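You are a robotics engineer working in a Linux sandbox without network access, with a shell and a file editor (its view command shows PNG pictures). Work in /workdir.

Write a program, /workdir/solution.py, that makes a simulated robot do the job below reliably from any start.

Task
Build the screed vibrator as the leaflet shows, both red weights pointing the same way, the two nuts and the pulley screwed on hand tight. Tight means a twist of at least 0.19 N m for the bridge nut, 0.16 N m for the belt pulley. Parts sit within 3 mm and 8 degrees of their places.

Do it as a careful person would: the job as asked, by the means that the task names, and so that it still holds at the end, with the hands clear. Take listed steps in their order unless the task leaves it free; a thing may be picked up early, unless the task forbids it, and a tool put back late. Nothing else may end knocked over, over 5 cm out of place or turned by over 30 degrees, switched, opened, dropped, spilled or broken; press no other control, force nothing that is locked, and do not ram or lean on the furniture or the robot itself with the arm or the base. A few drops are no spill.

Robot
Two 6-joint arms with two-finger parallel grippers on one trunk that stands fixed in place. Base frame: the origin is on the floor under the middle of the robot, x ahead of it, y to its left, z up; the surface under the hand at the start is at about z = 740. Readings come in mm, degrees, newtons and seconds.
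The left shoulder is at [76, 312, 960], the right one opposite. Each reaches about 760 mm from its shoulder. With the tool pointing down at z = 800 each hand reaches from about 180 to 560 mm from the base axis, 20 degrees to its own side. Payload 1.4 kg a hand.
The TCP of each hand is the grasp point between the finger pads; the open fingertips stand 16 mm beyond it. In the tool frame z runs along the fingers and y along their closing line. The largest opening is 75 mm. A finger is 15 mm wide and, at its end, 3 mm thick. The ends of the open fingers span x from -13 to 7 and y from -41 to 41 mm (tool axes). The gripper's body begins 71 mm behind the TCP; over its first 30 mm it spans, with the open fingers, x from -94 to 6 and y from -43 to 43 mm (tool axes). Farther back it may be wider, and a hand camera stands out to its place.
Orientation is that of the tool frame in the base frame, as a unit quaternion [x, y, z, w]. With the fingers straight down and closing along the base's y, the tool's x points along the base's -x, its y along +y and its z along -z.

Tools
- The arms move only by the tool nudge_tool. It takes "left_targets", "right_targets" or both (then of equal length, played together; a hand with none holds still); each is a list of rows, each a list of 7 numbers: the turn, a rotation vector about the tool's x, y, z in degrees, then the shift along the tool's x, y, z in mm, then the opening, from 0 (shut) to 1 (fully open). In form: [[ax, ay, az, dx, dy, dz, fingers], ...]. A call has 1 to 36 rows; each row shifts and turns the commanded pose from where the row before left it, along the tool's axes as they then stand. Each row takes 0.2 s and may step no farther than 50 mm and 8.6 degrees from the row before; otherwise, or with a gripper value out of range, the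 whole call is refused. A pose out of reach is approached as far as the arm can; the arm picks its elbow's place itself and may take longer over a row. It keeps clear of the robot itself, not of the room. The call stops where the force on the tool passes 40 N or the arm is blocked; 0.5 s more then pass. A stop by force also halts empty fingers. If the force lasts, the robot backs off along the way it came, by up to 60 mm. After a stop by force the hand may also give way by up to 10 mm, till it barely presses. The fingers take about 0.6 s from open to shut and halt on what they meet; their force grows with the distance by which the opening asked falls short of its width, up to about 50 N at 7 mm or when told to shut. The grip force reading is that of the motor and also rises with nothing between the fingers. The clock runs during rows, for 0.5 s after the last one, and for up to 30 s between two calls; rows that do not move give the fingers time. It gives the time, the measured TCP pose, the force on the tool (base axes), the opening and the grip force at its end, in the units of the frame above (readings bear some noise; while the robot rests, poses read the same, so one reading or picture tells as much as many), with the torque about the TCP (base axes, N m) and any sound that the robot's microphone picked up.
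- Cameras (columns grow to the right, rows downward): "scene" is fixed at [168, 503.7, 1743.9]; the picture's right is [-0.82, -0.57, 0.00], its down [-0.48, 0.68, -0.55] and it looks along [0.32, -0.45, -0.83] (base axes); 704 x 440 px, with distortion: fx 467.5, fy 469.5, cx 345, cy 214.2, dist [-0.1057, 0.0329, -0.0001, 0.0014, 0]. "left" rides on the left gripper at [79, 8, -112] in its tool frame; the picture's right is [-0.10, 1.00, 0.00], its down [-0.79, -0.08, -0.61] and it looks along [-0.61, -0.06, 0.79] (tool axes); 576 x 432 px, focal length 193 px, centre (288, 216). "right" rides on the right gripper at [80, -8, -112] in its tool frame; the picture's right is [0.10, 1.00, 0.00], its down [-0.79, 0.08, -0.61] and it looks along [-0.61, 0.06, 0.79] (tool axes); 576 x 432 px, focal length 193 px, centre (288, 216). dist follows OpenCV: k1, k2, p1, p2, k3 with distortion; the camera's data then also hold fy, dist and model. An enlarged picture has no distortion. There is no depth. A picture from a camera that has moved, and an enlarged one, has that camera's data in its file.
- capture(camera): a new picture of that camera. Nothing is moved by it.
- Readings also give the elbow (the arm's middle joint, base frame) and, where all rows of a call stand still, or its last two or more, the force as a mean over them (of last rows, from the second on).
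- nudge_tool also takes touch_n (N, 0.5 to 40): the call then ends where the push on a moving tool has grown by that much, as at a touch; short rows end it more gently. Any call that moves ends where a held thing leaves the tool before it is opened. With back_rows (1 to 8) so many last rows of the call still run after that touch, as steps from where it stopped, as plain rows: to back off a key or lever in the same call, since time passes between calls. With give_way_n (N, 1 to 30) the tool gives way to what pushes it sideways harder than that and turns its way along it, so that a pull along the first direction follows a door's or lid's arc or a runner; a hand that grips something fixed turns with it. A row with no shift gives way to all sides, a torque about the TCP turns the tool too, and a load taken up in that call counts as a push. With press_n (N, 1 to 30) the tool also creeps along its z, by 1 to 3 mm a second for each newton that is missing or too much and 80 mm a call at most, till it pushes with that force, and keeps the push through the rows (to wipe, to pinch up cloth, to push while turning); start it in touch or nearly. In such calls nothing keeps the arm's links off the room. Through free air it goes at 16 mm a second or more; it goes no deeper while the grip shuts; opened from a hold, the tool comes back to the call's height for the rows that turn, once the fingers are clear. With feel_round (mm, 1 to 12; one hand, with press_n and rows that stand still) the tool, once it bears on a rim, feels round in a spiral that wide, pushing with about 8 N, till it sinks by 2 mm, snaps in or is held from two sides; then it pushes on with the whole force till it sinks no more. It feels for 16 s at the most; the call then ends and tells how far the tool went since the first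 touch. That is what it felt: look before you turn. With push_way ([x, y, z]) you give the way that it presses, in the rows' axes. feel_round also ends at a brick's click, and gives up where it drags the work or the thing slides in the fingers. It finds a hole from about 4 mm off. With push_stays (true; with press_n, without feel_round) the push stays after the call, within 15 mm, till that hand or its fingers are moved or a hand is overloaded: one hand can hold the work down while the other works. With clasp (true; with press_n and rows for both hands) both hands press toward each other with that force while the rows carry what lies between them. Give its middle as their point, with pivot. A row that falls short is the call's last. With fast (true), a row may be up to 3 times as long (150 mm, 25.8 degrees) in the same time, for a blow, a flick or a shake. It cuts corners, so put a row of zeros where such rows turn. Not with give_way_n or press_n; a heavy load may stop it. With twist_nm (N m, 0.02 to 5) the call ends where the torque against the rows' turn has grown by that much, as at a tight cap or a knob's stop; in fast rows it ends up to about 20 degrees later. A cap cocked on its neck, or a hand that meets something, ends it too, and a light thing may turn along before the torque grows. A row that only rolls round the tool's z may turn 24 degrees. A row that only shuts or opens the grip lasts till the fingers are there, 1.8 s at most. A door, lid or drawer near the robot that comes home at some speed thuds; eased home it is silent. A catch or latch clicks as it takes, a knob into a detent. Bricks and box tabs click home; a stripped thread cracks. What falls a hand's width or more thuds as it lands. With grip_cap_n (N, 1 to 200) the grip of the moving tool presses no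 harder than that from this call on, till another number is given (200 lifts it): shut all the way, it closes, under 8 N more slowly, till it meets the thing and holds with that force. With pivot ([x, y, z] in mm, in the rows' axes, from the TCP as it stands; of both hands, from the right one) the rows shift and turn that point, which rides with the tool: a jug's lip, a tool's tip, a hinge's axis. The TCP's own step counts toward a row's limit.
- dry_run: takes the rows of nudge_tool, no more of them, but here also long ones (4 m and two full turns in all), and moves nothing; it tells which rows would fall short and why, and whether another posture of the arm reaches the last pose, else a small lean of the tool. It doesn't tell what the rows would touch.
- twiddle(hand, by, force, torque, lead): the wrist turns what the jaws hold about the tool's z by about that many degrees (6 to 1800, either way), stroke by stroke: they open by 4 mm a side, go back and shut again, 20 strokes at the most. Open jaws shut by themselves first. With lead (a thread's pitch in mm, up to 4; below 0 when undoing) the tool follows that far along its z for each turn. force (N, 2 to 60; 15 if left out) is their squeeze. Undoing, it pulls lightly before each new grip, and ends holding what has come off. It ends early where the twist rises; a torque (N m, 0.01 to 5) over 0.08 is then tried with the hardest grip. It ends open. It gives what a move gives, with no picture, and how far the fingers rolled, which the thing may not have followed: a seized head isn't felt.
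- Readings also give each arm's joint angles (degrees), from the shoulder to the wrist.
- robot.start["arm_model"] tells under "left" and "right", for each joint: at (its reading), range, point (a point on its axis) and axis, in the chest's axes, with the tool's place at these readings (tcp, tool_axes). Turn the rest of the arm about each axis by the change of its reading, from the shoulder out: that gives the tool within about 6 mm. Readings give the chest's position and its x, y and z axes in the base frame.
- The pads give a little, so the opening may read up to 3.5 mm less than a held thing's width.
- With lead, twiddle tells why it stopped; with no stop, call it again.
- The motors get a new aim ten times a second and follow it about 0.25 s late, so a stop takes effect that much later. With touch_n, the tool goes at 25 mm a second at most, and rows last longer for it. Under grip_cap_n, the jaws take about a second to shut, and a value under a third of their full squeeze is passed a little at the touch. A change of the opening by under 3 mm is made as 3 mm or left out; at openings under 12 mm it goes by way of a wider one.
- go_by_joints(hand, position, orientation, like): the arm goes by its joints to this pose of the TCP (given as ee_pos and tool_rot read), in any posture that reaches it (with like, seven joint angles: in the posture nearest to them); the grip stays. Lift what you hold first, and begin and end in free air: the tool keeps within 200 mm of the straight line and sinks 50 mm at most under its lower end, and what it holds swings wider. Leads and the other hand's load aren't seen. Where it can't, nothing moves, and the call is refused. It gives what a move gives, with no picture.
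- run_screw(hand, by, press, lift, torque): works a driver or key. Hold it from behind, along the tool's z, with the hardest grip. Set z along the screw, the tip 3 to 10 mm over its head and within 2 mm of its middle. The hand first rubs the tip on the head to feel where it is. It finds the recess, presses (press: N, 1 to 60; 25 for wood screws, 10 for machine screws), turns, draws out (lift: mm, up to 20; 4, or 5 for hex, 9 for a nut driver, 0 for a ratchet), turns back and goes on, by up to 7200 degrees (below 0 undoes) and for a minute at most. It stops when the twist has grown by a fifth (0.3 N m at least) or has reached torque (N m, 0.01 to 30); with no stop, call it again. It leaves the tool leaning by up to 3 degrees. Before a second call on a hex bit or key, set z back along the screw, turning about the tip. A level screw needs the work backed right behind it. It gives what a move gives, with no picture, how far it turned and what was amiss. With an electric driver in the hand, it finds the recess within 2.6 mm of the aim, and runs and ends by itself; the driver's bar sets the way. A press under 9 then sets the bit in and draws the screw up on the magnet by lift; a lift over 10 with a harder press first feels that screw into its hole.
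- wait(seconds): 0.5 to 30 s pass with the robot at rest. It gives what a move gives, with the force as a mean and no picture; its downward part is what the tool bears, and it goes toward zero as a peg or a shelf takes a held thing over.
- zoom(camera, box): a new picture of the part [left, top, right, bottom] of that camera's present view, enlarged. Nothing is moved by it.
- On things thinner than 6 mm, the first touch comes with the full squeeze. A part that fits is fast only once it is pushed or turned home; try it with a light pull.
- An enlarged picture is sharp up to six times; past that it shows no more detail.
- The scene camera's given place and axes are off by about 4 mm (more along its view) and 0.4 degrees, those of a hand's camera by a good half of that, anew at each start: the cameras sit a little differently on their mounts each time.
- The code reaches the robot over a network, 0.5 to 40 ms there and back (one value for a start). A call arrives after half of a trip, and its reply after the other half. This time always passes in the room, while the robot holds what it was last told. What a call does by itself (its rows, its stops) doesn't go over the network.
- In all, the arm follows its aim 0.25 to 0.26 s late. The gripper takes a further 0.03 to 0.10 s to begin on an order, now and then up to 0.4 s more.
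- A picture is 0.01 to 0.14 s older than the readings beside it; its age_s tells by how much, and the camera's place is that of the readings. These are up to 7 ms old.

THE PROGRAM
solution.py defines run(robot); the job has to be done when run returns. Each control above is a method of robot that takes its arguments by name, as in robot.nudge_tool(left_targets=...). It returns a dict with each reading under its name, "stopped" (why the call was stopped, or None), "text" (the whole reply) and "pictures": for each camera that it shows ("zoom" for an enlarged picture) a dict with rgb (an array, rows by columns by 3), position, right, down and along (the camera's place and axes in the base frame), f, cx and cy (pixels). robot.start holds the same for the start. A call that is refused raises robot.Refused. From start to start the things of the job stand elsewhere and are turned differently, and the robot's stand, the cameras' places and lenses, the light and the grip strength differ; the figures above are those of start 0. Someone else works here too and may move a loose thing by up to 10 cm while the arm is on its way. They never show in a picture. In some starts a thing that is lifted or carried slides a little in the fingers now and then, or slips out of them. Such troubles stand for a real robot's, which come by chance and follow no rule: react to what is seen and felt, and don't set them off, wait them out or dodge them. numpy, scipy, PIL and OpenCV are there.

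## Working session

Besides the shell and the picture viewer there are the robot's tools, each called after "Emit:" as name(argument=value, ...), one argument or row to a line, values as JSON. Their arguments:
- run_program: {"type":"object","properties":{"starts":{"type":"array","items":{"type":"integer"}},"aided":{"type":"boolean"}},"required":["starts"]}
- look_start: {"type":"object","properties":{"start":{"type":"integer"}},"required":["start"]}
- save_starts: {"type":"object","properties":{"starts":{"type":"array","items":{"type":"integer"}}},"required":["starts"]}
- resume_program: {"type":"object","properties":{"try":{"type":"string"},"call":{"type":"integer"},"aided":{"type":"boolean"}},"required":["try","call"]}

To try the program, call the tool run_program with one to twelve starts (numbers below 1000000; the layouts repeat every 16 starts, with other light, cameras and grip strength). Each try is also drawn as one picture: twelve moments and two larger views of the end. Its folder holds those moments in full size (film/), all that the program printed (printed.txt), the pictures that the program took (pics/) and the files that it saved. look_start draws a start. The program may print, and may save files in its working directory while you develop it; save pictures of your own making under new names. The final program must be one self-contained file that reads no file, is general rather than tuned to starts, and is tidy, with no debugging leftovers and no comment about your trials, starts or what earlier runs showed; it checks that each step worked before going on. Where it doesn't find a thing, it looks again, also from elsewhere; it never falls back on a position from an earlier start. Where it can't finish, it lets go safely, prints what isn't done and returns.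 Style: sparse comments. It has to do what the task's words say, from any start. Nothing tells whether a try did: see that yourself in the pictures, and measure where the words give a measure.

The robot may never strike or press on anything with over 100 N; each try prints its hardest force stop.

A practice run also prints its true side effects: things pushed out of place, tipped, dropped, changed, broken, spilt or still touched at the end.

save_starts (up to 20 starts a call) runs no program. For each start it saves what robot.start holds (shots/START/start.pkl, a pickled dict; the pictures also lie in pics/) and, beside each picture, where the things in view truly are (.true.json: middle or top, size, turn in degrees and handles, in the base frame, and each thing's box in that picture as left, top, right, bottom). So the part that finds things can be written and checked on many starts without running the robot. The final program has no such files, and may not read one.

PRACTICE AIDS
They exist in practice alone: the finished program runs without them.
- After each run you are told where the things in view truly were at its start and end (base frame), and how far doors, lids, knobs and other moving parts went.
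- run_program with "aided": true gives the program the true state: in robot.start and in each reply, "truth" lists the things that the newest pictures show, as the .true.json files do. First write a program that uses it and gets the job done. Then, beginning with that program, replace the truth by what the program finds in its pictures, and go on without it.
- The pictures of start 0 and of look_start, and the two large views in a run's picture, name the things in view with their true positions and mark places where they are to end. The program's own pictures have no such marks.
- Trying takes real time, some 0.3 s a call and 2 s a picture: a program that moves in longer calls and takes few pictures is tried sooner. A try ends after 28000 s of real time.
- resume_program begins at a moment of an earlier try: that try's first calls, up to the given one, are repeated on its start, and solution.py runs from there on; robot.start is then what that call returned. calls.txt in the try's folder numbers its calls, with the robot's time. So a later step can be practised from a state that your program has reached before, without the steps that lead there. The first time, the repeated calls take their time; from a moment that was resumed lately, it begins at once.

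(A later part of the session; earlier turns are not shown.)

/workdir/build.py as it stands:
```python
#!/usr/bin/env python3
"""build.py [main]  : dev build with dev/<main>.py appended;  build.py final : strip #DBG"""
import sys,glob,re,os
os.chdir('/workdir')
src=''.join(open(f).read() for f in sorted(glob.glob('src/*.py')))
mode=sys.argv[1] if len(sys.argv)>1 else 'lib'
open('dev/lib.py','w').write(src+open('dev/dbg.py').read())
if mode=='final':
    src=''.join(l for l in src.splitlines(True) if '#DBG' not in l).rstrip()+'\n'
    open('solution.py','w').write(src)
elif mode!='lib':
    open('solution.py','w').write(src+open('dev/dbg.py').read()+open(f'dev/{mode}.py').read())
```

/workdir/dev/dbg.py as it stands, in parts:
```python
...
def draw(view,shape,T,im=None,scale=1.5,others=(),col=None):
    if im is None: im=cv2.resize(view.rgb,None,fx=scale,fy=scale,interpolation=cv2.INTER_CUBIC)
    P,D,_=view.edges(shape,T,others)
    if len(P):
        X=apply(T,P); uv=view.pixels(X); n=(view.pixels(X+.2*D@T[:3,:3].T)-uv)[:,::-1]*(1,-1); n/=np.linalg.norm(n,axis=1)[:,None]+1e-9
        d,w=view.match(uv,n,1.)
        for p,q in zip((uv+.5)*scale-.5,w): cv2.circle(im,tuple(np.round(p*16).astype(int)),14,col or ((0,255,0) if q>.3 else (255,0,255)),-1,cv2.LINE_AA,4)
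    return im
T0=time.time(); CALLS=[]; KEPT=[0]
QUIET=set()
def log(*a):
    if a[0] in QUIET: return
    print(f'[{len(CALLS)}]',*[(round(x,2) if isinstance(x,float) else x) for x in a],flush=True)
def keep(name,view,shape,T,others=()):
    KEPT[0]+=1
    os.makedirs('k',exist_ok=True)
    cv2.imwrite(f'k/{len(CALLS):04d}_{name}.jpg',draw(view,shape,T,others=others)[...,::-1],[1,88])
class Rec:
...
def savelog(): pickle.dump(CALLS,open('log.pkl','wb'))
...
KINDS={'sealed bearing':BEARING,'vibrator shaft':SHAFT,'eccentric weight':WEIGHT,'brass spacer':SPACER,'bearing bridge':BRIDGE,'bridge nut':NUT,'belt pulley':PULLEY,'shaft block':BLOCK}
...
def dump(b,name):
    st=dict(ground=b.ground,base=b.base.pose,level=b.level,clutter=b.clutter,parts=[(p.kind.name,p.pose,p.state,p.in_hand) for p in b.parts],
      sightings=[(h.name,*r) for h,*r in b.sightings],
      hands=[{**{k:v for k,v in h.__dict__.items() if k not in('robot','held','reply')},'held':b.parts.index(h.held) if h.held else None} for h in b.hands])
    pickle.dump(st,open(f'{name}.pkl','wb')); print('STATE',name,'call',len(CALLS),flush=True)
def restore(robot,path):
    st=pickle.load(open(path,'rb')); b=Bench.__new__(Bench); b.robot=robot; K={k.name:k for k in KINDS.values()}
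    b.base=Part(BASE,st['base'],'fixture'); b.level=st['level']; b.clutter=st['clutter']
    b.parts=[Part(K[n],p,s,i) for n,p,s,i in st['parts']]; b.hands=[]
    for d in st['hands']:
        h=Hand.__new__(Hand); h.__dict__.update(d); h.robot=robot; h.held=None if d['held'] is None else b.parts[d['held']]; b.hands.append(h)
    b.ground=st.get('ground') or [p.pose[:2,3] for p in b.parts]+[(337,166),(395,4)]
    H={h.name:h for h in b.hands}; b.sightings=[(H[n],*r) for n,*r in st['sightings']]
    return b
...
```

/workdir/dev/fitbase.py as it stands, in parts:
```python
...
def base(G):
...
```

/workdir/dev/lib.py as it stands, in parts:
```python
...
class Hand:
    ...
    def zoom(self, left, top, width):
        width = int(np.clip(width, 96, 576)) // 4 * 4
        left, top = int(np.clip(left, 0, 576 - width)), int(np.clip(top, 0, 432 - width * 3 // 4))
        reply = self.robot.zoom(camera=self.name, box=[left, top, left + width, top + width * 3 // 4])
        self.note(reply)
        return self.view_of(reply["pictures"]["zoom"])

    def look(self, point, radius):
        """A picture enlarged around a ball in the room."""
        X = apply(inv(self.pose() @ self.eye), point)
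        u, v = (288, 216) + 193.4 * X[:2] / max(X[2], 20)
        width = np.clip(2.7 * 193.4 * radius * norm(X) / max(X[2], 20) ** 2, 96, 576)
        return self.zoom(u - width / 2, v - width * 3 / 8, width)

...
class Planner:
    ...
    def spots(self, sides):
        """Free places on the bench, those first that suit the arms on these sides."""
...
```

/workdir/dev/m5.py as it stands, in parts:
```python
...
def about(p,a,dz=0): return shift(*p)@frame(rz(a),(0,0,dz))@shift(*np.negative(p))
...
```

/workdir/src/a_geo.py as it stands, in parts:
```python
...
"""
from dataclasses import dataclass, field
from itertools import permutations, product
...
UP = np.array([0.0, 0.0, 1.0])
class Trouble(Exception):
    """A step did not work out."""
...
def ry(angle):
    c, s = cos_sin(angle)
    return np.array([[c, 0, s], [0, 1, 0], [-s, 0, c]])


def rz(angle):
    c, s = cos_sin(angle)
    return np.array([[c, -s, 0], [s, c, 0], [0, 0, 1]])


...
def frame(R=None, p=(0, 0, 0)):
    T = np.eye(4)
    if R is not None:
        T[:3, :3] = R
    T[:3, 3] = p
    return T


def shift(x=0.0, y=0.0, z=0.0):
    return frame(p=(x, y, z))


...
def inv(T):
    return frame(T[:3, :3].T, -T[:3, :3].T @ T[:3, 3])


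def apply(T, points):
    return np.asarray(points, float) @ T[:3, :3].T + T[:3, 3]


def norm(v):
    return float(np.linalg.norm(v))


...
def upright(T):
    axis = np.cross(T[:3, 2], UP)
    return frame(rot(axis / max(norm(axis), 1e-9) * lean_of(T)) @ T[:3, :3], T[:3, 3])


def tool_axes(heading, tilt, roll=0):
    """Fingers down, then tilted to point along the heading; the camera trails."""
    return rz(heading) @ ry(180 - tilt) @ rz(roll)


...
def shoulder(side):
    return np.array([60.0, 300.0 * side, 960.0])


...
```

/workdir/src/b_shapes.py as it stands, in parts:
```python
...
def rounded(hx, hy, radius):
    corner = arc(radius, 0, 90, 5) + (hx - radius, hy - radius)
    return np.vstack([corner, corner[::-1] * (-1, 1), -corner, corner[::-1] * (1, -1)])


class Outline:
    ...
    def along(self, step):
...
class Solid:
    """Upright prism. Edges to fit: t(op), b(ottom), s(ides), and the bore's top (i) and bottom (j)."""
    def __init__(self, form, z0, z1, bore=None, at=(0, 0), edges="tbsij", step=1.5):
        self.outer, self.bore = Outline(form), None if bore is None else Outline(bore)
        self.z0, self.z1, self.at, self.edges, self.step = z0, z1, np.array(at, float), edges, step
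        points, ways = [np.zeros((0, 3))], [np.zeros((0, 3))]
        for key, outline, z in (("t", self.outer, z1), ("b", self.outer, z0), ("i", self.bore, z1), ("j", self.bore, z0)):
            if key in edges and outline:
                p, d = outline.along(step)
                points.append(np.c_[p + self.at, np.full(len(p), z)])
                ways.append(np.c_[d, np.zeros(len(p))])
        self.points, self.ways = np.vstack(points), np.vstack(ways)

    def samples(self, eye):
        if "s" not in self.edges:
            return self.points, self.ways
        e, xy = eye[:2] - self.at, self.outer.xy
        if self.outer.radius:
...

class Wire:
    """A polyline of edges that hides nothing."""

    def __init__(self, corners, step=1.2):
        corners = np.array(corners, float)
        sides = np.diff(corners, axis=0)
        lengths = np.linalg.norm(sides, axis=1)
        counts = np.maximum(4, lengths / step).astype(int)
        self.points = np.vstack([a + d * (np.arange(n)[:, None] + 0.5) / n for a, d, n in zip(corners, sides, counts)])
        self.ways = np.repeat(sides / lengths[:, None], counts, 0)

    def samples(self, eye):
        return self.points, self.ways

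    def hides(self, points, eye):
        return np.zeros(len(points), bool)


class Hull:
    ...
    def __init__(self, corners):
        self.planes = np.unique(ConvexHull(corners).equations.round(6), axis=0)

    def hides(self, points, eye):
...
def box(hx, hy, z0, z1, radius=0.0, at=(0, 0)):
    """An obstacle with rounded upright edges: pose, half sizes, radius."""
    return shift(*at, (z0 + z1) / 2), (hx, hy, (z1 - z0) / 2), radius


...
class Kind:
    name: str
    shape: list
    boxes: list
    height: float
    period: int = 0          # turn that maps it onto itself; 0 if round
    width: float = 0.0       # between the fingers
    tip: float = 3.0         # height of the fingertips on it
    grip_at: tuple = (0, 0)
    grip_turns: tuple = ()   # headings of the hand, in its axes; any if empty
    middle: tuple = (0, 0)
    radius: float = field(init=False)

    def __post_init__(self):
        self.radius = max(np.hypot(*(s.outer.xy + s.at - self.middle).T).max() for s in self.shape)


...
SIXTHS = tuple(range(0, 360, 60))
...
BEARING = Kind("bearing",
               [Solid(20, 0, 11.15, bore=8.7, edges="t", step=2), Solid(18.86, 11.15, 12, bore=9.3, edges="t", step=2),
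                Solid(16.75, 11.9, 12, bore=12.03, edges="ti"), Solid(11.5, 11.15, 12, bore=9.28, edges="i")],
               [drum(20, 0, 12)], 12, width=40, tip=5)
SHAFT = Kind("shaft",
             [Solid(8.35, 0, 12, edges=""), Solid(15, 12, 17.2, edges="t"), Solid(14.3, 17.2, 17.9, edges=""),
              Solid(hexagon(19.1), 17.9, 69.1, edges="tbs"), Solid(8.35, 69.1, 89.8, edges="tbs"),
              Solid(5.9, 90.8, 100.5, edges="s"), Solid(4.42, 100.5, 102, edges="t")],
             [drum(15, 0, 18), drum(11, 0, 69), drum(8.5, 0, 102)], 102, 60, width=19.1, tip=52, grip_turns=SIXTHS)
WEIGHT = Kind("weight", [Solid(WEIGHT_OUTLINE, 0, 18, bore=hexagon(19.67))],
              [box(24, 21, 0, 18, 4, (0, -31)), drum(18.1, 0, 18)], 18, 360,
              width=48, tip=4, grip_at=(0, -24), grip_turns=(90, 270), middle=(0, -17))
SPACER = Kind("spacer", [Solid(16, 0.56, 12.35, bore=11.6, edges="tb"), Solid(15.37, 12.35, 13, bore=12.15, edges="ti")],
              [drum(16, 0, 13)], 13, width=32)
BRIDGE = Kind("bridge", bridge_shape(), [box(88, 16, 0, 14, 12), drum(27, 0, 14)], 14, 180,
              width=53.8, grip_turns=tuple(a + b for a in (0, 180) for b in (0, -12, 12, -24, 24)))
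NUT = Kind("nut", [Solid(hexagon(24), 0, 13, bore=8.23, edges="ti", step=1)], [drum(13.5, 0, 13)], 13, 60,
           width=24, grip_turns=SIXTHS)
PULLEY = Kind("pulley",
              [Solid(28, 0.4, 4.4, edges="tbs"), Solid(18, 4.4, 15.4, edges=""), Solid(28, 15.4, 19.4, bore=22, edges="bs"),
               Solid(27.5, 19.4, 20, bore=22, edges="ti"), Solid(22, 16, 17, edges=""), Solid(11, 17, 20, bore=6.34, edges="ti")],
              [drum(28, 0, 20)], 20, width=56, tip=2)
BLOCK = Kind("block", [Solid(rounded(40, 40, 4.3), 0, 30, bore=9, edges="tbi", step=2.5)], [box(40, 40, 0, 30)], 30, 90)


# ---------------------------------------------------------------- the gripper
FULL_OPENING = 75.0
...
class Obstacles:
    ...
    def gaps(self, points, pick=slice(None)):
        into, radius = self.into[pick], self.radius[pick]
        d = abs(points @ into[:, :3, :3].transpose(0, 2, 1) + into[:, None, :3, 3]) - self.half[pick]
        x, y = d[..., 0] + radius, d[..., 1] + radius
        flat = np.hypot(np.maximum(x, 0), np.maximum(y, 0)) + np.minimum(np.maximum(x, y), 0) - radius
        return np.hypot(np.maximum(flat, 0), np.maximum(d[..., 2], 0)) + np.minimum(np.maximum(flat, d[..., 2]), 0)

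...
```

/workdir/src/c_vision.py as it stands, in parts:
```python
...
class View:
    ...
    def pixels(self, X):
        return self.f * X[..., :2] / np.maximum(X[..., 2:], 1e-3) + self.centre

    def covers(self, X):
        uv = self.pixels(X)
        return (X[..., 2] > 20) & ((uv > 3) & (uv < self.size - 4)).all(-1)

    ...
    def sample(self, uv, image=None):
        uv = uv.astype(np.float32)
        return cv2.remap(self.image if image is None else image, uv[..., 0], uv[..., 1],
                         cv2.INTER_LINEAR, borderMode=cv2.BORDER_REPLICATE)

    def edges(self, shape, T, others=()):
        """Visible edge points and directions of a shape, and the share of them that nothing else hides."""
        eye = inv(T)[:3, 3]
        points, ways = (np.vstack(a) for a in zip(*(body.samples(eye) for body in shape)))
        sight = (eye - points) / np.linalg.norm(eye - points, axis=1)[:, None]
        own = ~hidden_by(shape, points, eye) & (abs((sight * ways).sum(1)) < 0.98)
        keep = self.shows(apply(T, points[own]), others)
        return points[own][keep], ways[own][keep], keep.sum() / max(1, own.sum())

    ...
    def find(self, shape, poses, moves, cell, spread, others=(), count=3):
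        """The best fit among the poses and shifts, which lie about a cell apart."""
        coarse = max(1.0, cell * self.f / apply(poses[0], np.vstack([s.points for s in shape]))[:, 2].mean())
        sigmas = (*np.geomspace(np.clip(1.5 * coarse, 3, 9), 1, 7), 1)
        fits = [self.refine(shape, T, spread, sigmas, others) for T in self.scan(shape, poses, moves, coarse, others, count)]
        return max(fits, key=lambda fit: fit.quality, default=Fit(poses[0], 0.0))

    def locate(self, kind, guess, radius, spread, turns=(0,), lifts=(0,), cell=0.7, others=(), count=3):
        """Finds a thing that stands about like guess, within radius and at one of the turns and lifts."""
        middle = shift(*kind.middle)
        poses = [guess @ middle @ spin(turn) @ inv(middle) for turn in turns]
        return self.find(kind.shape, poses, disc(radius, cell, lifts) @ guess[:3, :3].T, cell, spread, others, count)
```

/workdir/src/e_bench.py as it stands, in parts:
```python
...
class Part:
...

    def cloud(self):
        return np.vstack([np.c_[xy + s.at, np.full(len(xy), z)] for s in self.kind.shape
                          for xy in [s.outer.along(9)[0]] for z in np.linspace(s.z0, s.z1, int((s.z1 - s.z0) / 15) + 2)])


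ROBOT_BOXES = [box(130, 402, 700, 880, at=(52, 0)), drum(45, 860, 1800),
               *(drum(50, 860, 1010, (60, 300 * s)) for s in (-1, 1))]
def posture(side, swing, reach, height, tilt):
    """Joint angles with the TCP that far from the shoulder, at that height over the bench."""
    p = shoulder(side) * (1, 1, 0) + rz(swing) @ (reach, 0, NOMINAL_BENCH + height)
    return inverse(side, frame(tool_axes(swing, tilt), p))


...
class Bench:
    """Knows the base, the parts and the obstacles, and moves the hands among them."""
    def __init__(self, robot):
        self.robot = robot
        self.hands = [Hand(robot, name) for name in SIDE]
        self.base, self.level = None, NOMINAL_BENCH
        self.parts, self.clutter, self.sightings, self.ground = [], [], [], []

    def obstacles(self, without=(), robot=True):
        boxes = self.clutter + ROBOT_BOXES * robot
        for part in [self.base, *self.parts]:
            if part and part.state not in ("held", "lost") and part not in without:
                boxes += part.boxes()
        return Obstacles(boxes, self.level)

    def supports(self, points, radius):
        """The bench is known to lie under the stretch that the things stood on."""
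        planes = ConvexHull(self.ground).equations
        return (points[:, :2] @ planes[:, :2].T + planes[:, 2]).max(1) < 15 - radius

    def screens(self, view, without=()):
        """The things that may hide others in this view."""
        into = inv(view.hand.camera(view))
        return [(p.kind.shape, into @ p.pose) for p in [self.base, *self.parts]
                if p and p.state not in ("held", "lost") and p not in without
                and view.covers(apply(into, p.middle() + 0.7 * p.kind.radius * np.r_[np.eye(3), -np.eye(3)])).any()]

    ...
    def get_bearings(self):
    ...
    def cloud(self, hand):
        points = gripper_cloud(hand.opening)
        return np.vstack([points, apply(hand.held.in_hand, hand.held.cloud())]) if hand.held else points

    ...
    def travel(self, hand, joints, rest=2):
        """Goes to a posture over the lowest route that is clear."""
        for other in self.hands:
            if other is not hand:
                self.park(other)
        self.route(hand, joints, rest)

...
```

```bash
cd /workdir; python3 - <<'E'
import re
p='src/b_shapes.py'; s=open(p).read()
s=s.replace("""        self.points, self.ways = np.vstack(points), np.vstack(ways)

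    def samples(self, eye):
        if "s" not in self.edges:""","""        self.points, self.ways = np.vstack(points), np.vstack(ways)
        rim = self.outer.along(9)[0] + self.at
        self.surface = np.vstack([np.c_[rim, np.full(len(rim), z)] for z in np.linspace(z0, z1, int((z1 - z0) / 15) + 2)])

    def samples(self, eye):
        if "s" not in self.edges:""")
s=s.replace('''class Wire:''','''class Moved:
    """A solid in another pose."""

    def __init__(self, body, pose):
        self.body, self.pose, self.surface = body, pose, apply(pose, body.surface)

    def samples(self, eye):
        points, ways = self.body.samples(apply(inv(self.pose), eye))
        return apply(self.pose, points), ways @ self.pose[:3, :3].T

    def hides(self, points, eye):
        return self.body.hides(apply(inv(self.pose), points), apply(inv(self.pose), eye))


class Wire:''')
s=s.replace("""        self.planes = np.unique(ConvexHull(corners).equations.round(6), axis=0)
""","""        self.surface = np.array(corners, float)
        self.planes = np.unique(ConvexHull(corners).equations.round(6), axis=0)
""")
s=s.replace("""    middle: tuple = (0, 0)
    radius: float = field(init=False)

    def __post_init__(self):
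        self.radius = max(np.hypot(*(s.outer.xy + s.at - self.middle).T).max() for s in self.shape)
""","""    tilts: tuple = (8, 15, 22, 29, 36, 42, 48)
    middle: tuple = (0, 0)

    def __post_init__(self):
        self.surface = np.vstack([body.surface for body in self.shape])
        self.radius = np.hypot(*(self.surface[:, :2] - self.middle).T).max()
""")
s=s.replace("""width=19.1, tip=52, grip_turns=SIXTHS)
""","""width=19.1, tip=52, grip_turns=SIXTHS,
             tilts=(8, 15, 22, 29, 36, 44, 52, 60))
LAID_DOWN = frame(ry(95), (0, 0, 11.5)) @ shift(z=-58)
LYING_SHAFT = Kind("shaft",
                   [Moved(body, LAID_DOWN) for body in
                    (Solid(8.35, 0.8, 12, edges="bs"), Solid(15, 12, 17.2, edges="tbs"), Solid(10.7, 17.9, 69.1, edges="s"),
                     Solid(8.35, 69.1, 89.8, edges="ts"), Solid(5.9, 90.8, 101, edges="ts"))],
                   [(LAID_DOWN @ T, half, radius) for T, half, radius in SHAFT.boxes], 30, 360,
                   width=20.5, grip_turns=(0, 180), tilts=(-32, -26, 8, 22, 36, 42), middle=(-7, 0))
""")
s=s.replace("""BLOCK = Kind("block", [Solid(rounded(40, 40, 4.3), 0, 30, bore=9, edges="tbi", step=2.5)], [box(40, 40, 0, 30)], 30, 90)
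""","""BLOCK = Kind("block", [Solid(rounded(40, 40, 4.3), 0, 30, bore=9, edges="tbi", step=2.5)], [box(40, 40, 0, 30)], 30, 90)
PARTS_LIST = {"bearing": 2, "shaft": 1, "weight": 2, "spacer": 1, "bridge": 1, "nut": 2, "pulley": 1}
""")
open(p,'w').write(s)
p='src/a_geo.py'; s=open(p).read()
s=s.replace("import dataclass, field","import dataclass")
s=s.replace('''def tool_axes(''','''def about(point, R):
    return shift(*point) @ frame(R) @ shift(*np.negative(point))


def tool_axes(''')
open(p,'w').write(s)
p='src/c_vision.py'; s=open(p).read()
s=s.replace("apply(poses[0], np.vstack([s.points for s in shape]))[:, 2].mean()","apply(poses[0], np.vstack([body.surface for body in shape]))[:, 2].mean()")
s=s.replace('''    def edges(self''','''    def silhouette(self, things, grow=0):
        mask = np.zeros(self.rgb.shape[:2], np.uint8)
        for shape, T in things:
            for X in (apply(T, body.surface) for body in shape):
                if X[:, 2].min() > 10:
                    cv2.fillConvexPoly(mask, cv2.convexHull(self.pixels(X).round().astype(np.int32)), 1)
        return cv2.dilate(mask, np.ones((2 * grow + 1,) * 2)) > 0

    def edges(self''')
open(p,'w').write(s)
p='src/e_bench.py'; s=open(p).read()
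a=s.index("    def cloud(self):"); b=s.index("ROBOT_BOXES =")
s=s[:a].rstrip()+"\n\n\n"+s[b:]
s=s.replace("hand.held.cloud()","hand.held.kind.surface")
open(p,'w').write(s)
E
cat > src/f_survey.py <<'E'


# ---------------------------------------------------------------- finding the parts

CELL = 6.0
FARTHEST = 770.0


class Colours:
    """Redness, blueness and lightness of a picture, relative to the wood of the bench."""

    def __init__(self, rgb):
        c = np.log(cv2.GaussianBlur(rgb, (0, 0), 1.0).astype(np.float32) + 6)
        red, blue, light = c[..., 0] - c[..., 1], c[..., 2] - c[..., 1], c[..., 1]
        likely = (red > 0.07) & (red < 0.5) & (blue < -0.22) & (blue > -0.75) & (light > 3.9)
        enough = likely.mean() > 0.04
        self.red, self.blue, light = (v - (np.median(v[likely]) if enough else 9) for v in (red, blue, light))
        woody = (abs(self.red) < 0.075) & (abs(self.blue) < 0.2) & (light > -0.6) & (light < 0.45)
        woody = cv2.morphologyEx(woody.astype(np.uint8), cv2.MORPH_OPEN, np.ones((3, 3)))
        _, labels, stats, _ = cv2.connectedComponentsWithStats(woody, connectivity=4)
        self.wood = (stats[:, cv2.CC_STAT_AREA] > 0.015 * woody.size)[labels] & (woody > 0)

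    def suit(self, kind, mask):
        filled = mask & ~self.wood
        if filled.sum() < (0.2 if kind.name in ("shaft", "block") else 0.5) * max(mask.sum(), 20):
            return False
        red, brass = (self.red[filled] > 0.3).mean() > 0.45, (self.blue[filled] < -0.22).mean() > 0.4
        if kind is BLOCK:
            return not red
        return red == (kind is WEIGHT) and (red or brass == (kind is SPACER))


class Survey:
    """Finds the loose things and the clutter as what is not bare wood."""

    def __init__(self, bench):
        self.bench = bench
        self.grid = np.stack(np.meshgrid(np.arange(-250, 1000, CELL), np.arange(-1200, 1200, CELL), 0), -1)[:, :, 0]
        self.reach = np.hypot(self.grid[..., 0] - 60, abs(self.grid[..., 1]) - 300)
        self.seen, self.bare = (np.zeros(self.reach.shape, bool) for _ in range(2))

    def missing(self):
        there = [part.kind.name for part in self.bench.parts if part.state != "lost"]
        return [name for name, count in PARTS_LIST.items() if there.count(name) < count]

    def sweep(self, stations):
        bench = self.bench
        for hand in bench.hands:
            for swing, reach, height, tilt in stations:
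                joints = posture(hand.side, swing * hand.side, reach, height, tilt)
                if norm((shoulder(hand.side) + rz(joints[0]) @ (reach + 90, 0, 0) - bench.base.pose[:3, 3])[:2]) < 640:
                    hand.fix, hand.jaws = np.eye(4), FULL_OPENING
                    bench.travel(hand, joints, rest=3)
                    self.look_around(hand)

    def everything(self):
        for turn in (0, 18, -12):
            stations = [(swing + turn, *rest) for i, swing in enumerate((-38, 0, 38, 76))
                        for rest in ((280, 290, 6), (470, 275, 20))[::-1 if i % 2 else 1]]
            self.sweep(stations)
            self.map_clutter()
            if not self.missing():
                return
        raise Trouble("not found: " + ", ".join(self.missing()))

    def look_around(self, hand):
        view, bench = hand.zoom(108, 0, 360), self.bench
        camera, colours = hand.camera(view), Colours(view.rgb)
        fingers = view.silhouette(view.blockers, 4)
        X = apply(inv(camera), self.grid + bench.level * UP)
        uv = view.pixels(X)
        seen = view.covers(X) & (view.sample(uv, fingers.astype(np.uint8)) == 0) & (X[..., 2] < 800)
        self.seen |= seen
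        self.bare |= seen & (view.sample(uv, colours.wood.astype(np.uint8)) > 0)
        for part in bench.parts:
            mask = view.silhouette([(part.kind.shape, inv(camera) @ part.pose)]) & ~fingers
            if part.state == "loose" and mask.sum() > 200 and colours.wood[mask].mean() > 0.9:
                part.state = "lost"
        tried = []
        while spots := [s for s in self.blobs(view, colours, fingers) if all(norm(s[0] - uv) > 8 for uv in tried)]:
            tried.append(spots[0][0])
            self.identify(hand, view, colours, *spots[0])
        keep_mask("around", view, colours, bench, tried)  #DBG

    def on_level(self, view, uv, height):
        camera = view.hand.camera(view)
        rays = np.c_[(np.atleast_2d(uv) - view.centre) / view.f, np.ones(np.size(uv) // 2)] @ camera[:3, :3].T
        return camera[:3, 3] + rays * (self.bench.level + height - camera[2, 3]) / np.minimum(rays[:, 2:], -0.01)

    def blobs(self, view, colours, fingers):
        """Middle (pixel) and radius (mm) of the patches that no known thing explains, biggest first."""
        _, labels, stats, _ = cv2.connectedComponentsWithStats((~colours.wood & ~fingers).astype(np.uint8))
        known = view.silhouette(self.bench.screens(view), 6)
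        near = np.isin(labels, labels[known])
        odd = (labels > 0) & ~known & ((stats[:, cv2.CC_STAT_AREA] < 20000)[labels] | near)
        count, labels = cv2.connectedComponents(cv2.morphologyEx(odd.astype(np.uint8), cv2.MORPH_OPEN, np.ones((4, 4))))
        found = []
        for label in range(1, count):
            uv = np.argwhere(labels == label)[:, ::-1].astype(float)
            ground = self.on_level(view, uv[::3], 10)[:, :2]
            middle = ground.mean(0)
            radius = np.linalg.norm(ground - middle, axis=1).max()
            inside = uv.min() > 2 and (view.size - uv.max(0)).min() > 3
            within = min(norm(middle - shoulder(side)[:2]) for side in (-1, 1)) < FARTHEST + radius
            steep = norm(middle - view.hand.camera(view)[:2, 3]) < 1.6 * (view.hand.camera(view)[2, 3] - self.bench.level)
            if len(uv) > 50 and 8 < radius < 150 and inside and within and steep:
                found.append((len(uv), uv.mean(0), radius))
        return [hit[1:] for hit in sorted(found, key=lambda hit: -hit[0])]

    def identify(self, hand, wide, colours, uv, radius):
        bench = self.bench
        view = hand.look(self.on_level(wide, uv, 10)[0], radius + 22)
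        into, others, best = inv(hand.camera(view)), bench.screens(view), (0.0, None, None)
        for kind in (BEARING, SHAFT, LYING_SHAFT, WEIGHT, SPACER, BRIDGE, NUT, PULLEY, BLOCK):
            if radius < 0.25 * kind.radius:
                continue
            spot = self.on_level(wide, uv, kind.height * 0.6)[0] * (1, 1, 0) + bench.level * UP
            slack = min(radius, 50) + 0.3 * max(kind.radius, kind.height / 2)
            turns = np.arange(0, kind.period or 1, min(10, 300 / kind.radius))
            fit = view.locate(kind, into @ shift(*spot) @ inv(shift(*kind.middle)), slack, (0.8, 0.8, 8, 12, 12, 4), turns,
                              (-4, 4), max(1.0, slack / 35), others)
            if fit.quality > best[0] and fit.seen > 0.5 and colours.suit(kind, wide.silhouette([(kind.shape, fit.pose)])):
                best = fit.quality, kind, fit.pose
            log("   try", kind.name, fit.quality, fit.seen)  #DBG
        quality, kind, pose = best
        log("blob", self.on_level(wide, uv, 10)[0], radius, kind and kind.name, quality)  #DBG
        if kind: keep("blob", view, kind.shape, pose, others)  #DBG
        if quality > 0.58:
            self.enter(Part(kind, upright(inv(into) @ pose)))

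    def enter(self, new):
        """Takes a sighting for the nearest part that it can be, else for a new one."""
        mates = [part for part in self.bench.parts if part.kind.name == new.kind.name]

        def away(part):
            return norm((part.middle() - new.middle())[:2])

        near = [part for part in mates if away(part) < 26 and part.state in ("loose", "lost")]
        lost = [part for part in mates if part.state == "lost"]
        if not near and not lost and len(mates) < PARTS_LIST.get(new.kind.name, 1):
            self.bench.parts.append(new)
        elif choice := near or lost or [part for part in mates if part.state == "loose" and away(part) < 130]:
            part = min(choice, key=away)
            part.kind, part.pose, part.state = new.kind, new.pose, "loose"

    def map_clutter(self):
        """What hides the bench from every side counts as a tall obstacle."""
        bench = self.bench
        _, labels, stats, _ = cv2.connectedComponentsWithStats(self.bare.astype(np.uint8))
        top = labels == 1 + stats[1:, cv2.CC_STAT_AREA].argmax()
        bench.ground, bench.clutter = ConvexHull(self.grid[top][:, :2]).equations, []
        hidden = self.seen & ~self.bare & (self.reach < FARTHEST + 100) & (self.reach > 300)
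        hidden[hidden] = bench.supports(self.grid[hidden], 0)
        hidden[hidden] = bench.obstacles().gaps(self.grid[hidden] + (bench.level + 5) * UP).min(0) > 12
        count, labels, stats, _ = cv2.connectedComponentsWithStats(cv2.erode(hidden.astype(np.uint8), np.ones((3, 3))))
        for label in range(1, count):
            if stats[label, cv2.CC_STAT_AREA] * CELL ** 2 > 2500:
                cells, squares = self.grid[labels == label], None
                for x, y in np.unique(cells[:, :2] // (4 * CELL), axis=0):
                    part = cells[(cells[:, :2] // (4 * CELL) == (x, y)).all(1), :2]
                    half = np.ptp(part, axis=0) / 2 + 1.5 * CELL
                    bench.clutter.append(box(*half, bench.level, bench.level + 240, CELL, (part.min(0) + part.max(0)) / 2))
        log("clutter", len(bench.clutter))  #DBG
E
python3 - <<'E'
p='/workdir/src/e_bench.py'; s=open(p).read()
a=s.index("    def supports(self"); b=s.index("    def screens(")
s=s[:a]+'''    def supports(self, points, margin):
        return (points[:, :2] @ self.ground[:, :2].T + self.ground[:, 2]).max(1) < -margin

'''+s[b:]
s=s.replace("self.parts, self.clutter, self.sightings, self.ground = [], [], [], []","self.parts, self.clutter, self.sightings = [], [], []\n        self.ground = None    # lines around the bench top")
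open(p,'w').write(s)
p='/workdir/src/f_survey.py'; s=open(p).read()
s=s.replace("cells, squares = self.grid[labels == label], None","cells = self.grid[labels == label]")
open(p,'w').write(s)
p='/workdir/dev/dbg.py'; s=open(p).read()
s=s.replace("b.ground=st.get('ground') or [p.pose[:2,3] for p in b.parts]+[(337,166),(395,4)]","b.ground=st.get('ground')")
s=s.replace("K={k.name:k for k in KINDS.values()}","K={k.name:k for k in KINDS.values()}; K['lying']=LYING_SHAFT").replace("parts=[(p.kind.name,","parts=[('lying' if p.kind is LYING_SHAFT else p.kind.name,")
s+='''
def keep_mask(name,view,colours,bench,tried):
    im=view.rgb.copy(); w=colours.wood; im[~w]=(im[~w]*.7+np.array((0,30,70))).astype(np.uint8)
    im=cv2.resize(im,None,fx=1.5,fy=1.5)
    for shape,T in bench.screens(view): draw(view,shape,T,im)
    for uv in tried: cv2.drawMarker(im,tuple((uv*1.5).astype(int)),(255,0,0))
    os.makedirs('k',exist_ok=True); cv2.imwrite(f'k/{len(CALLS):04d}_{name}.jpg',im[...,::-1],[1,85])
def keep_map(sv,name='map'):
    im=np.zeros((*sv.seen.shape,3),np.uint8); im[sv.seen]=(90,90,90); im[sv.bare]=(70,130,170); b=sv.bench
    P=sv.grid.reshape(-1,3)+(b.level+5)*UP
    for boxes,col in ((b.clutter,(0,0,255)),([x for p in [b.base,*b.parts] for x in p.boxes()],(0,255,0))):
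        for bx in boxes: im[(Obstacles([bx],0).gaps(P)[0]<0).reshape(sv.seen.shape)]=col
    os.makedirs('k',exist_ok=True); cv2.imwrite(f'k/{name}.png',cv2.resize(im.transpose(1,0,2)[::-1,::-1],None,fx=2,fy=2,interpolation=0))
'''
open(p,'w').write(s)
E
cat > dev/m6.py <<'E'
def run(robot):
    robot=Rec(robot); QUIET.update(['cal','base','yellow','fingers','orient','grip error','sight','aim','held','   try'])
    try:
        b=Bench(robot); b.get_bearings(); dump(b,'s0'); sv=Survey(b); t=time.process_time()
        try: sv.everything()
        finally:
            keep_map(sv); dump(b,'s1'); pickle.dump((sv.seen,sv.bare),open('sv.pkl','wb'))
            print('base',b.base.pose[:3,3],len(CALLS),time.process_time()-t,time.time()-T0)
            print(*[f'{p.kind.name} {p.middle().round()} {p.state};' for p in b.parts])
    finally: savelog()
E
python3 build.py m6
```

```text
(no output)
```

Emit:
run_program(
  starts=[0,5,6,10],
)

```text
start 0: the program ran to its end; ended at 124 s after 78 calls; force stops 0; side effects: none; picture: runs/043_start0/film.png
truly, at the start (base frame, mm): sealed bearing middle [527.0, 433.0, 746.0], turned -153.0 degrees; vibrator shaft middle [502.0, 280.0, 791.0], turned -90.0 degrees; eccentric weight middle [395.0, 4.0, 749.0], turned -145.0 degrees; brass spacer middle [337.0, 166.0, 746.0], turned -17.0 degrees; eccentric weight middle [433.0, -167.0, 749.0], turned 69.0 degrees; sealed bearing middle [712.0, 381.0, 746.0], turned 69.0 degrees; bearing bridge middle [572.0, -321.0, 747.0], turned 118.0 degrees; bridge nut middle [421.0, 115.0, 746.0], turned 77.0 degrees; bridge nut middle [514.0, 329.0, 746.0], turned 152.0 degrees; belt pulley middle [401.0, -424.0, 750.0], turned -50.0 degrees
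truly, at the end (base frame, mm): sealed bearing middle [527.0, 433.0, 746.0], turned -153.0 degrees; vibrator shaft middle [502.0, 280.0, 791.0], turned -90.0 degrees; eccentric weight middle [395.0, 4.0, 749.0], turned -145.0 degrees; brass spacer middle [337.0, 166.0, 746.0], turned -17.0 degrees; eccentric weight middle [433.0, -167.0, 749.0], turned 69.0 degrees; sealed bearing middle [712.0, 381.0, 746.0], turned 69.0 degrees; bearing bridge middle [572.0, -321.0, 747.0], turned 118.0 degrees; bridge nut middle [421.0, 115.0, 746.0], turned 77.0 degrees; bridge nut middle [514.0, 329.0, 746.0], turned 152.0 degrees; belt pulley middle [401.0, -424.0, 750.0], turned -50.0 degrees
STATE s0 call 40
[43] blob [605.13 245.84 750.53] 68.06 shaft 0.79
[44] blob [390.71   3.81 750.53] 47.88 weight 0.94
[45] blob [336.78 163.24 750.53] 17.83 spacer 0.88
[46] blob [ 438.07 -168.19  750.53] 50.01 weight 0.99
[47] blob [515.49 321.18 750.53] 17.38 nut 0.98
[48] blob [420.18 110.26 750.53] 15.88 nut 1.0
[49] blob [ 744.81 -137.68  750.53] 35.36 nut 0.45
[52] blob [ 393.14 -431.56  750.53] 42.34 pulley 0.86
[53] blob [ 536.33 -269.91  750.53] 25.86 shaft 0.41
[56] blob [616.52 243.02 750.53] 54.88 block 0.88
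[57] blob [531.73 428.02 750.53] 21.32 bearing 0.93
[58] blob [716.27 372.67 750.53] 22.08 bearing 0.91
[63] blob [634.95 822.08 750.53] 98.48 block 0.43
[73] blob [ 557.35 -326.08  750.53] 97.04 bridge 1.0
[78] blob [ 525.07 -753.75  750.53] 147.53 block 0.32
[78] clutter 123
STATE s1 call 78
base [517.28  41.46 740.53] 78 25.381105342 107.6306848526001
shaft [505. 274. 789.] loose; weight [392.  -1. 747.] loose; spacer [337. 163. 746.] loose; weight [ 427. -175.  746.] loose; nut [517. 322. 745.] loose; nut [418. 110. 749.] loose; pulley [ 392. -431.  751.] loose; block [602. 242. 755.] loose; bearing [532. 427. 747.] loose; bearing [715. 371. 747.] loose; bridge [ 562. -335.  746.] loose;

start 5: the program ran to its end; ended at 112 s after 67 calls; force stops 0; side effects: none; picture: runs/043_start5/film.png
truly, at the start (base frame, mm): sealed bearing middle [326.0, 330.0, 746.0], turned -138.0 degrees; vibrator shaft middle [141.0, 747.0, 791.0], turned -59.0 degrees; eccentric weight middle [293.0, 258.0, 749.0], turned 128.0 degrees; brass spacer middle [267.0, 662.0, 746.0], turned 33.0 degrees; eccentric weight middle [503.0, 183.0, 749.0], turned 156.0 degrees; sealed bearing middle [283.0, 842.0, 746.0], turned 149.0 degrees; bearing bridge middle [527.0, 394.0, 747.0], turned 129.0 degrees; bridge nut middle [71.0, 790.0, 746.0], turned 21.0 degrees; bridge nut middle [279.0, 423.0, 746.0], turned 69.0 degrees; belt pulley middle [707.0, 101.0, 750.0], turned 147.0 degrees; shaft block middle [318.0, 601.0, 755.0], turned -45.0 degrees
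truly, at the end (base frame, mm): sealed bearing middle [326.0, 330.0, 746.0], turned -138.0 degrees; vibrator shaft middle [141.0, 747.0, 791.0], turned -59.0 degrees; eccentric weight middle [293.0, 258.0, 749.0], turned 128.0 degrees; brass spacer middle [267.0, 662.0, 746.0], turned 33.0 degrees; eccentric weight middle [503.0, 183.0, 749.0], turned 156.0 degrees; sealed bearing middle [283.0, 842.0, 746.0], turned 149.0 degrees; bearing bridge middle [527.0, 394.0, 747.0], turned 129.0 degrees; bridge nut middle [71.0, 790.0, 746.0], turned 21.0 degrees; bridge nut middle [279.0, 423.0, 746.0], turned 69.0 degrees; belt pulley middle [707.0, 101.0, 750.0], turned 147.0 degrees; shaft block middle [318.0, 601.0, 755.0], turned -45.0 degrees
STATE s0 call 31
[34] blob [297.38 260.57 749.91] 40.75 weight 0.95
[35] blob [506.88 189.99 749.91] 42.37 weight 0.99
[38] blob [711.19 107.6  749.91] 38.4 pulley 0.88
[43] blob [329.43 331.28 749.91] 20.23 bearing 0.85
[44] blob [500.12 435.79 749.91] 58.64 bridge 1.0
[45] blob [282.14 423.09 749.91] 14.13 nut 1.0
[48] blob [318.57 609.86 749.91] 62.51 block 0.94
[49] blob [267.81 664.32 749.91] 20.61 spacer 0.9
[50] blob [279.07 846.68 749.91] 26.65 bearing 0.94
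[51] blob [654.27 439.54 749.91] 47.37 nut 0.65
[52] blob [326.62 283.66 749.91] 25.92 weight 0.99
[57] blob [142.19 764.79 749.91] 33.16 shaft 0.91
[58] blob [ 69.01 799.79 749.91] 15.8 nut 1.0
[59] blob [ 423.27 1019.08  749.91] 98.61 weight 0.54
[62] blob [ 389.62 1022.85  749.91] 44.82 weight 0.54
[67] clutter 247
STATE s1 call 67
base [406.75 405.59 739.91] 67 26.273971080000003 99.32902455329895
weight [301. 261. 748.] loose; weight [507. 186. 745.] loose; pulley [713. 105. 747.] loose; bearing [329. 330. 747.] loose; bridge [529. 398. 745.] loose; nut [281. 422. 746.] loose; block [319. 604. 757.] loose; spacer [267. 663. 749.] loose; bearing [279. 843. 750.] loose; nut [675. 450. 742.] loose; shaft [143. 752. 798.] loose;

start 6: the program ran to its end; ended at 118 s after 73 calls; force stops 0; side effects: none; picture: runs/043_start6/film.png
truly, at the start (base frame, mm): sealed bearing middle [368.0, 191.0, 746.0], turned 134.0 degrees; vibrator shaft middle [420.0, -145.0, 752.0], turned 179.0 degrees; eccentric weight middle [382.0, -125.0, 749.0], turned -11.0 degrees; brass spacer middle [368.0, -1.0, 746.0], turned 115.0 degrees; eccentric weight middle [472.0, -258.0, 749.0], turned -173.0 degrees; sealed bearing middle [450.0, 312.0, 746.0], turned 25.0 degrees; bearing bridge middle [671.0, -362.0, 747.0], turned 124.0 degrees; bridge nut middle [528.0, 19.0, 746.0], turned 22.0 degrees; bridge nut middle [458.0, 151.0, 746.0], turned -154.0 degrees; belt pulley middle [418.0, -514.0, 750.0], turned 7.0 degrees
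truly, at the end (base frame, mm): sealed bearing middle [368.0, 191.0, 746.0], turned 134.0 degrees; vibrator shaft middle [420.0, -145.0, 752.0], turned 179.0 degrees; eccentric weight middle [382.0, -125.0, 749.0], turned -11.0 degrees; brass spacer middle [368.0, -1.0, 746.0], turned 115.0 degrees; eccentric weight middle [472.0, -258.0, 749.0], turned -173.0 degrees; sealed bearing middle [450.0, 312.0, 746.0], turned 25.0 degrees; bearing bridge middle [671.0, -362.0, 747.0], turned 124.0 degrees; bridge nut middle [528.0, 19.0, 746.0], turned 22.0 degrees; bridge nut middle [458.0, 151.0, 746.0], turned -154.0 degrees; belt pulley middle [418.0, -514.0, 750.0], turned 7.0 degrees
STATE s0 call 40
[43] blob [ 689.49 -176.58  749.35] 128.84 nut 0.51
[44] blob [607.04 112.8  749.35] 63.54 block 0.93
[45] blob [ 402.58 -129.5   749.35] 77.85 weight 0.98
[46] blob [461.04 307.95 749.35] 21.75 bearing 0.85
[47] blob [377.1  188.9  749.35] 21.51 bearing 0.93
[48] blob [372.96  -1.28 749.35] 19.04 spacer 0.85
[49] blob [467.03 147.41 749.35] 16.77 nut 0.97
[50] blob [ 428.25 -187.23  749.35] 16.69 shaft 0.79
[51] blob [531.81  20.   749.35] 13.52 nut 0.98
[54] blob [ 478.81 -256.88  749.35] 51.0 weight 0.98
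[66] blob [ 670.25 -363.18  749.35] 98.43 bridge 0.99
[69] blob [ 418.48 -519.13  749.35] 33.87 pulley 0.82
[73] clutter 156
STATE s1 call 73
base [ 526.25 -105.95  739.35] 73 19.966732354999998 98.99274826049805
block [608.  93. 751.] loose; weight [ 387. -129.  745.] loose; bearing [460. 307. 745.] loose; bearing [377. 188. 745.] loose; spacer [374.  -5. 743.] loose; nut [467. 147. 744.] loose; shaft [ 426. -151.  749.] loose; nut [535.  13. 743.] loose; weight [ 478. -261.  747.] loose; bridge [ 675. -371.  746.] loose; pulley [ 419. -521.  748.] loose;

start 10: the program crashed; ended at 227 s after 147 calls; force stops 0; side effects: none; picture: runs/043_start10/film.png
truly, at the start (base frame, mm): sealed bearing middle [240.0, -420.0, 746.0], turned 51.0 degrees; vibrator shaft middle [406.0, -220.0, 791.0], turned -44.0 degrees; eccentric weight middle [266.0, -646.0, 749.0], turned 24.0 degrees; brass spacer middle [489.0, -184.0, 746.0], turned -83.0 degrees; eccentric weight middle [153.0, -470.0, 749.0], turned 41.0 degrees; sealed bearing middle [694.0, 41.0, 746.0], turned -62.0 degrees; bearing bridge middle [468.0, -473.0, 747.0], turned -140.0 degrees; bridge nut middle [518.0, -30.0, 746.0], turned -50.0 degrees; bridge nut middle [526.0, 42.0, 746.0], turned -93.0 degrees; belt pulley middle [106.0, -575.0, 750.0], turned -142.0 degrees
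truly, at the end (base frame, mm): sealed bearing middle [240.0, -420.0, 746.0], turned 51.0 degrees; vibrator shaft middle [406.0, -220.0, 791.0], turned -44.0 degrees; eccentric weight middle [266.0, -646.0, 749.0], turned 24.0 degrees; brass spacer middle [489.0, -184.0, 746.0], turned -83.0 degrees; eccentric weight middle [153.0, -470.0, 749.0], turned 41.0 degrees; sealed bearing middle [694.0, 41.0, 746.0], turned -62.0 degrees; bearing bridge middle [468.0, -473.0, 747.0], turned -140.0 degrees; bridge nut middle [518.0, -30.0, 746.0], turned -50.0 degrees; bridge nut middle [526.0, 42.0, 746.0], turned -93.0 degrees; belt pulley middle [106.0, -575.0, 750.0], turned -142.0 degrees
 blob [536.93  48.59 750.16] 18.71 nut 0.98
[60] blob [528.84 -24.19 750.16] 16.56 nut 1.0
[63] blob [ 511.72 -178.24  750.16] 20.02 nut 0.36
[66] blob [ 468.85 -477.45  750.16] 100.5 bridge 1.0
[67] blob [536.49  46.92 750.16] 20.82 nut 0.93
[68] blob [529.72 -23.81 750.16] 16.44 nut 0.9
[71] blob [ 279.26 -648.32  750.16] 43.9 weight 0.94
[72] blob [ 257.52 -424.9   750.16] 23.51 bearing 0.91
[73] blob [ 686.57 -422.29  750.16] 72.85 bridge 0.37
[80] blob [ 116.72 -577.05  750.16] 30.87 pulley 0.74
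[80] clutter 314
[84] blob [522.55  50.76 750.16] 15.53 nut 0.91
[87] blob [519.43 -19.12 750.16] 15.92 nut 0.91
[88] blob [527.63  51.34 750.16] 15.52 nut 0.99
[92] blob [529.24 -23.39 750.16] 16.8 nut 0.98
[95] blob [538.52  49.26 750.16] 19.08 nut 1.0
[96] blob [531.2  -23.13 750.16] 16.11 nut 0.99
[97] blob [ 511.89 -178.02  750.16] 15.36 spacer 0.86
[107] clutter 317
[111] blob [526.38  45.27 750.16] 16.94 nut 0.89
[114] blob [526.21 -27.1  750.16] 15.72 nut 0.95
[115] blob [532.87  44.49 750.16] 17.67 nut 1.0
[116] blob [ 416.77 -444.95  750.16] 17.14 nut 0.19
[117] blob [ 482.15 -384.43  750.16] 14.11 pulley 0.19
[120] blob [518.92 -17.04 750.16] 17.59 nut 0.93
[121] blob [526.39  52.65 750.16] 15.62 nut 0.99
[124] blob [513.15 -19.01 750.16] 13.82 nut 0.92
[130] blob [536.6   48.02 750.16] 17.53 nut 1.0
[131] blob [530.23 -24.71 750.16] 14.49 nut 1.0
[134] blob [537.56  50.03 750.16] 19.17 nut 1.0
[135] blob [530.17 -21.75 750.16] 18.64 nut 0.9
[138] blob [535.39  49.01 750.16] 19.69 nut 0.89
[143] blob [ 623.04 -295.95  750.16] 14.0 shaft 0.15
[147] clutter 310
STATE s1 call 147
base [ 412.74 -330.32  740.16] 147 63.971903833000006 208.12780857086182
nut [ 239. -411.  742.] loose; spacer [ 500. -180.  748.] loose; nut [531.  42. 752.] loose; block [ 606. -242.  750.] loose; bearing [700.  46. 741.] loose; shaft [ 415. -216.  791.] loose; bridge [ 479. -470.  747.] loose; weight [ 277. -647.  750.] loose; bearing [ 250. -420.  747.] loose; pulley [ 116. -577.  750.] loose;
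Traceback (most recent call last):
  File "solution.py", line 1467, in run
    try: sv.everything()
         ~~~~~~~~~~~~~^^
  File "solution.py", line 1055, in everything
    raise Trouble("not found: " + ", ".join(self.missing()))
<run_path>.Trouble: not found: weight
```

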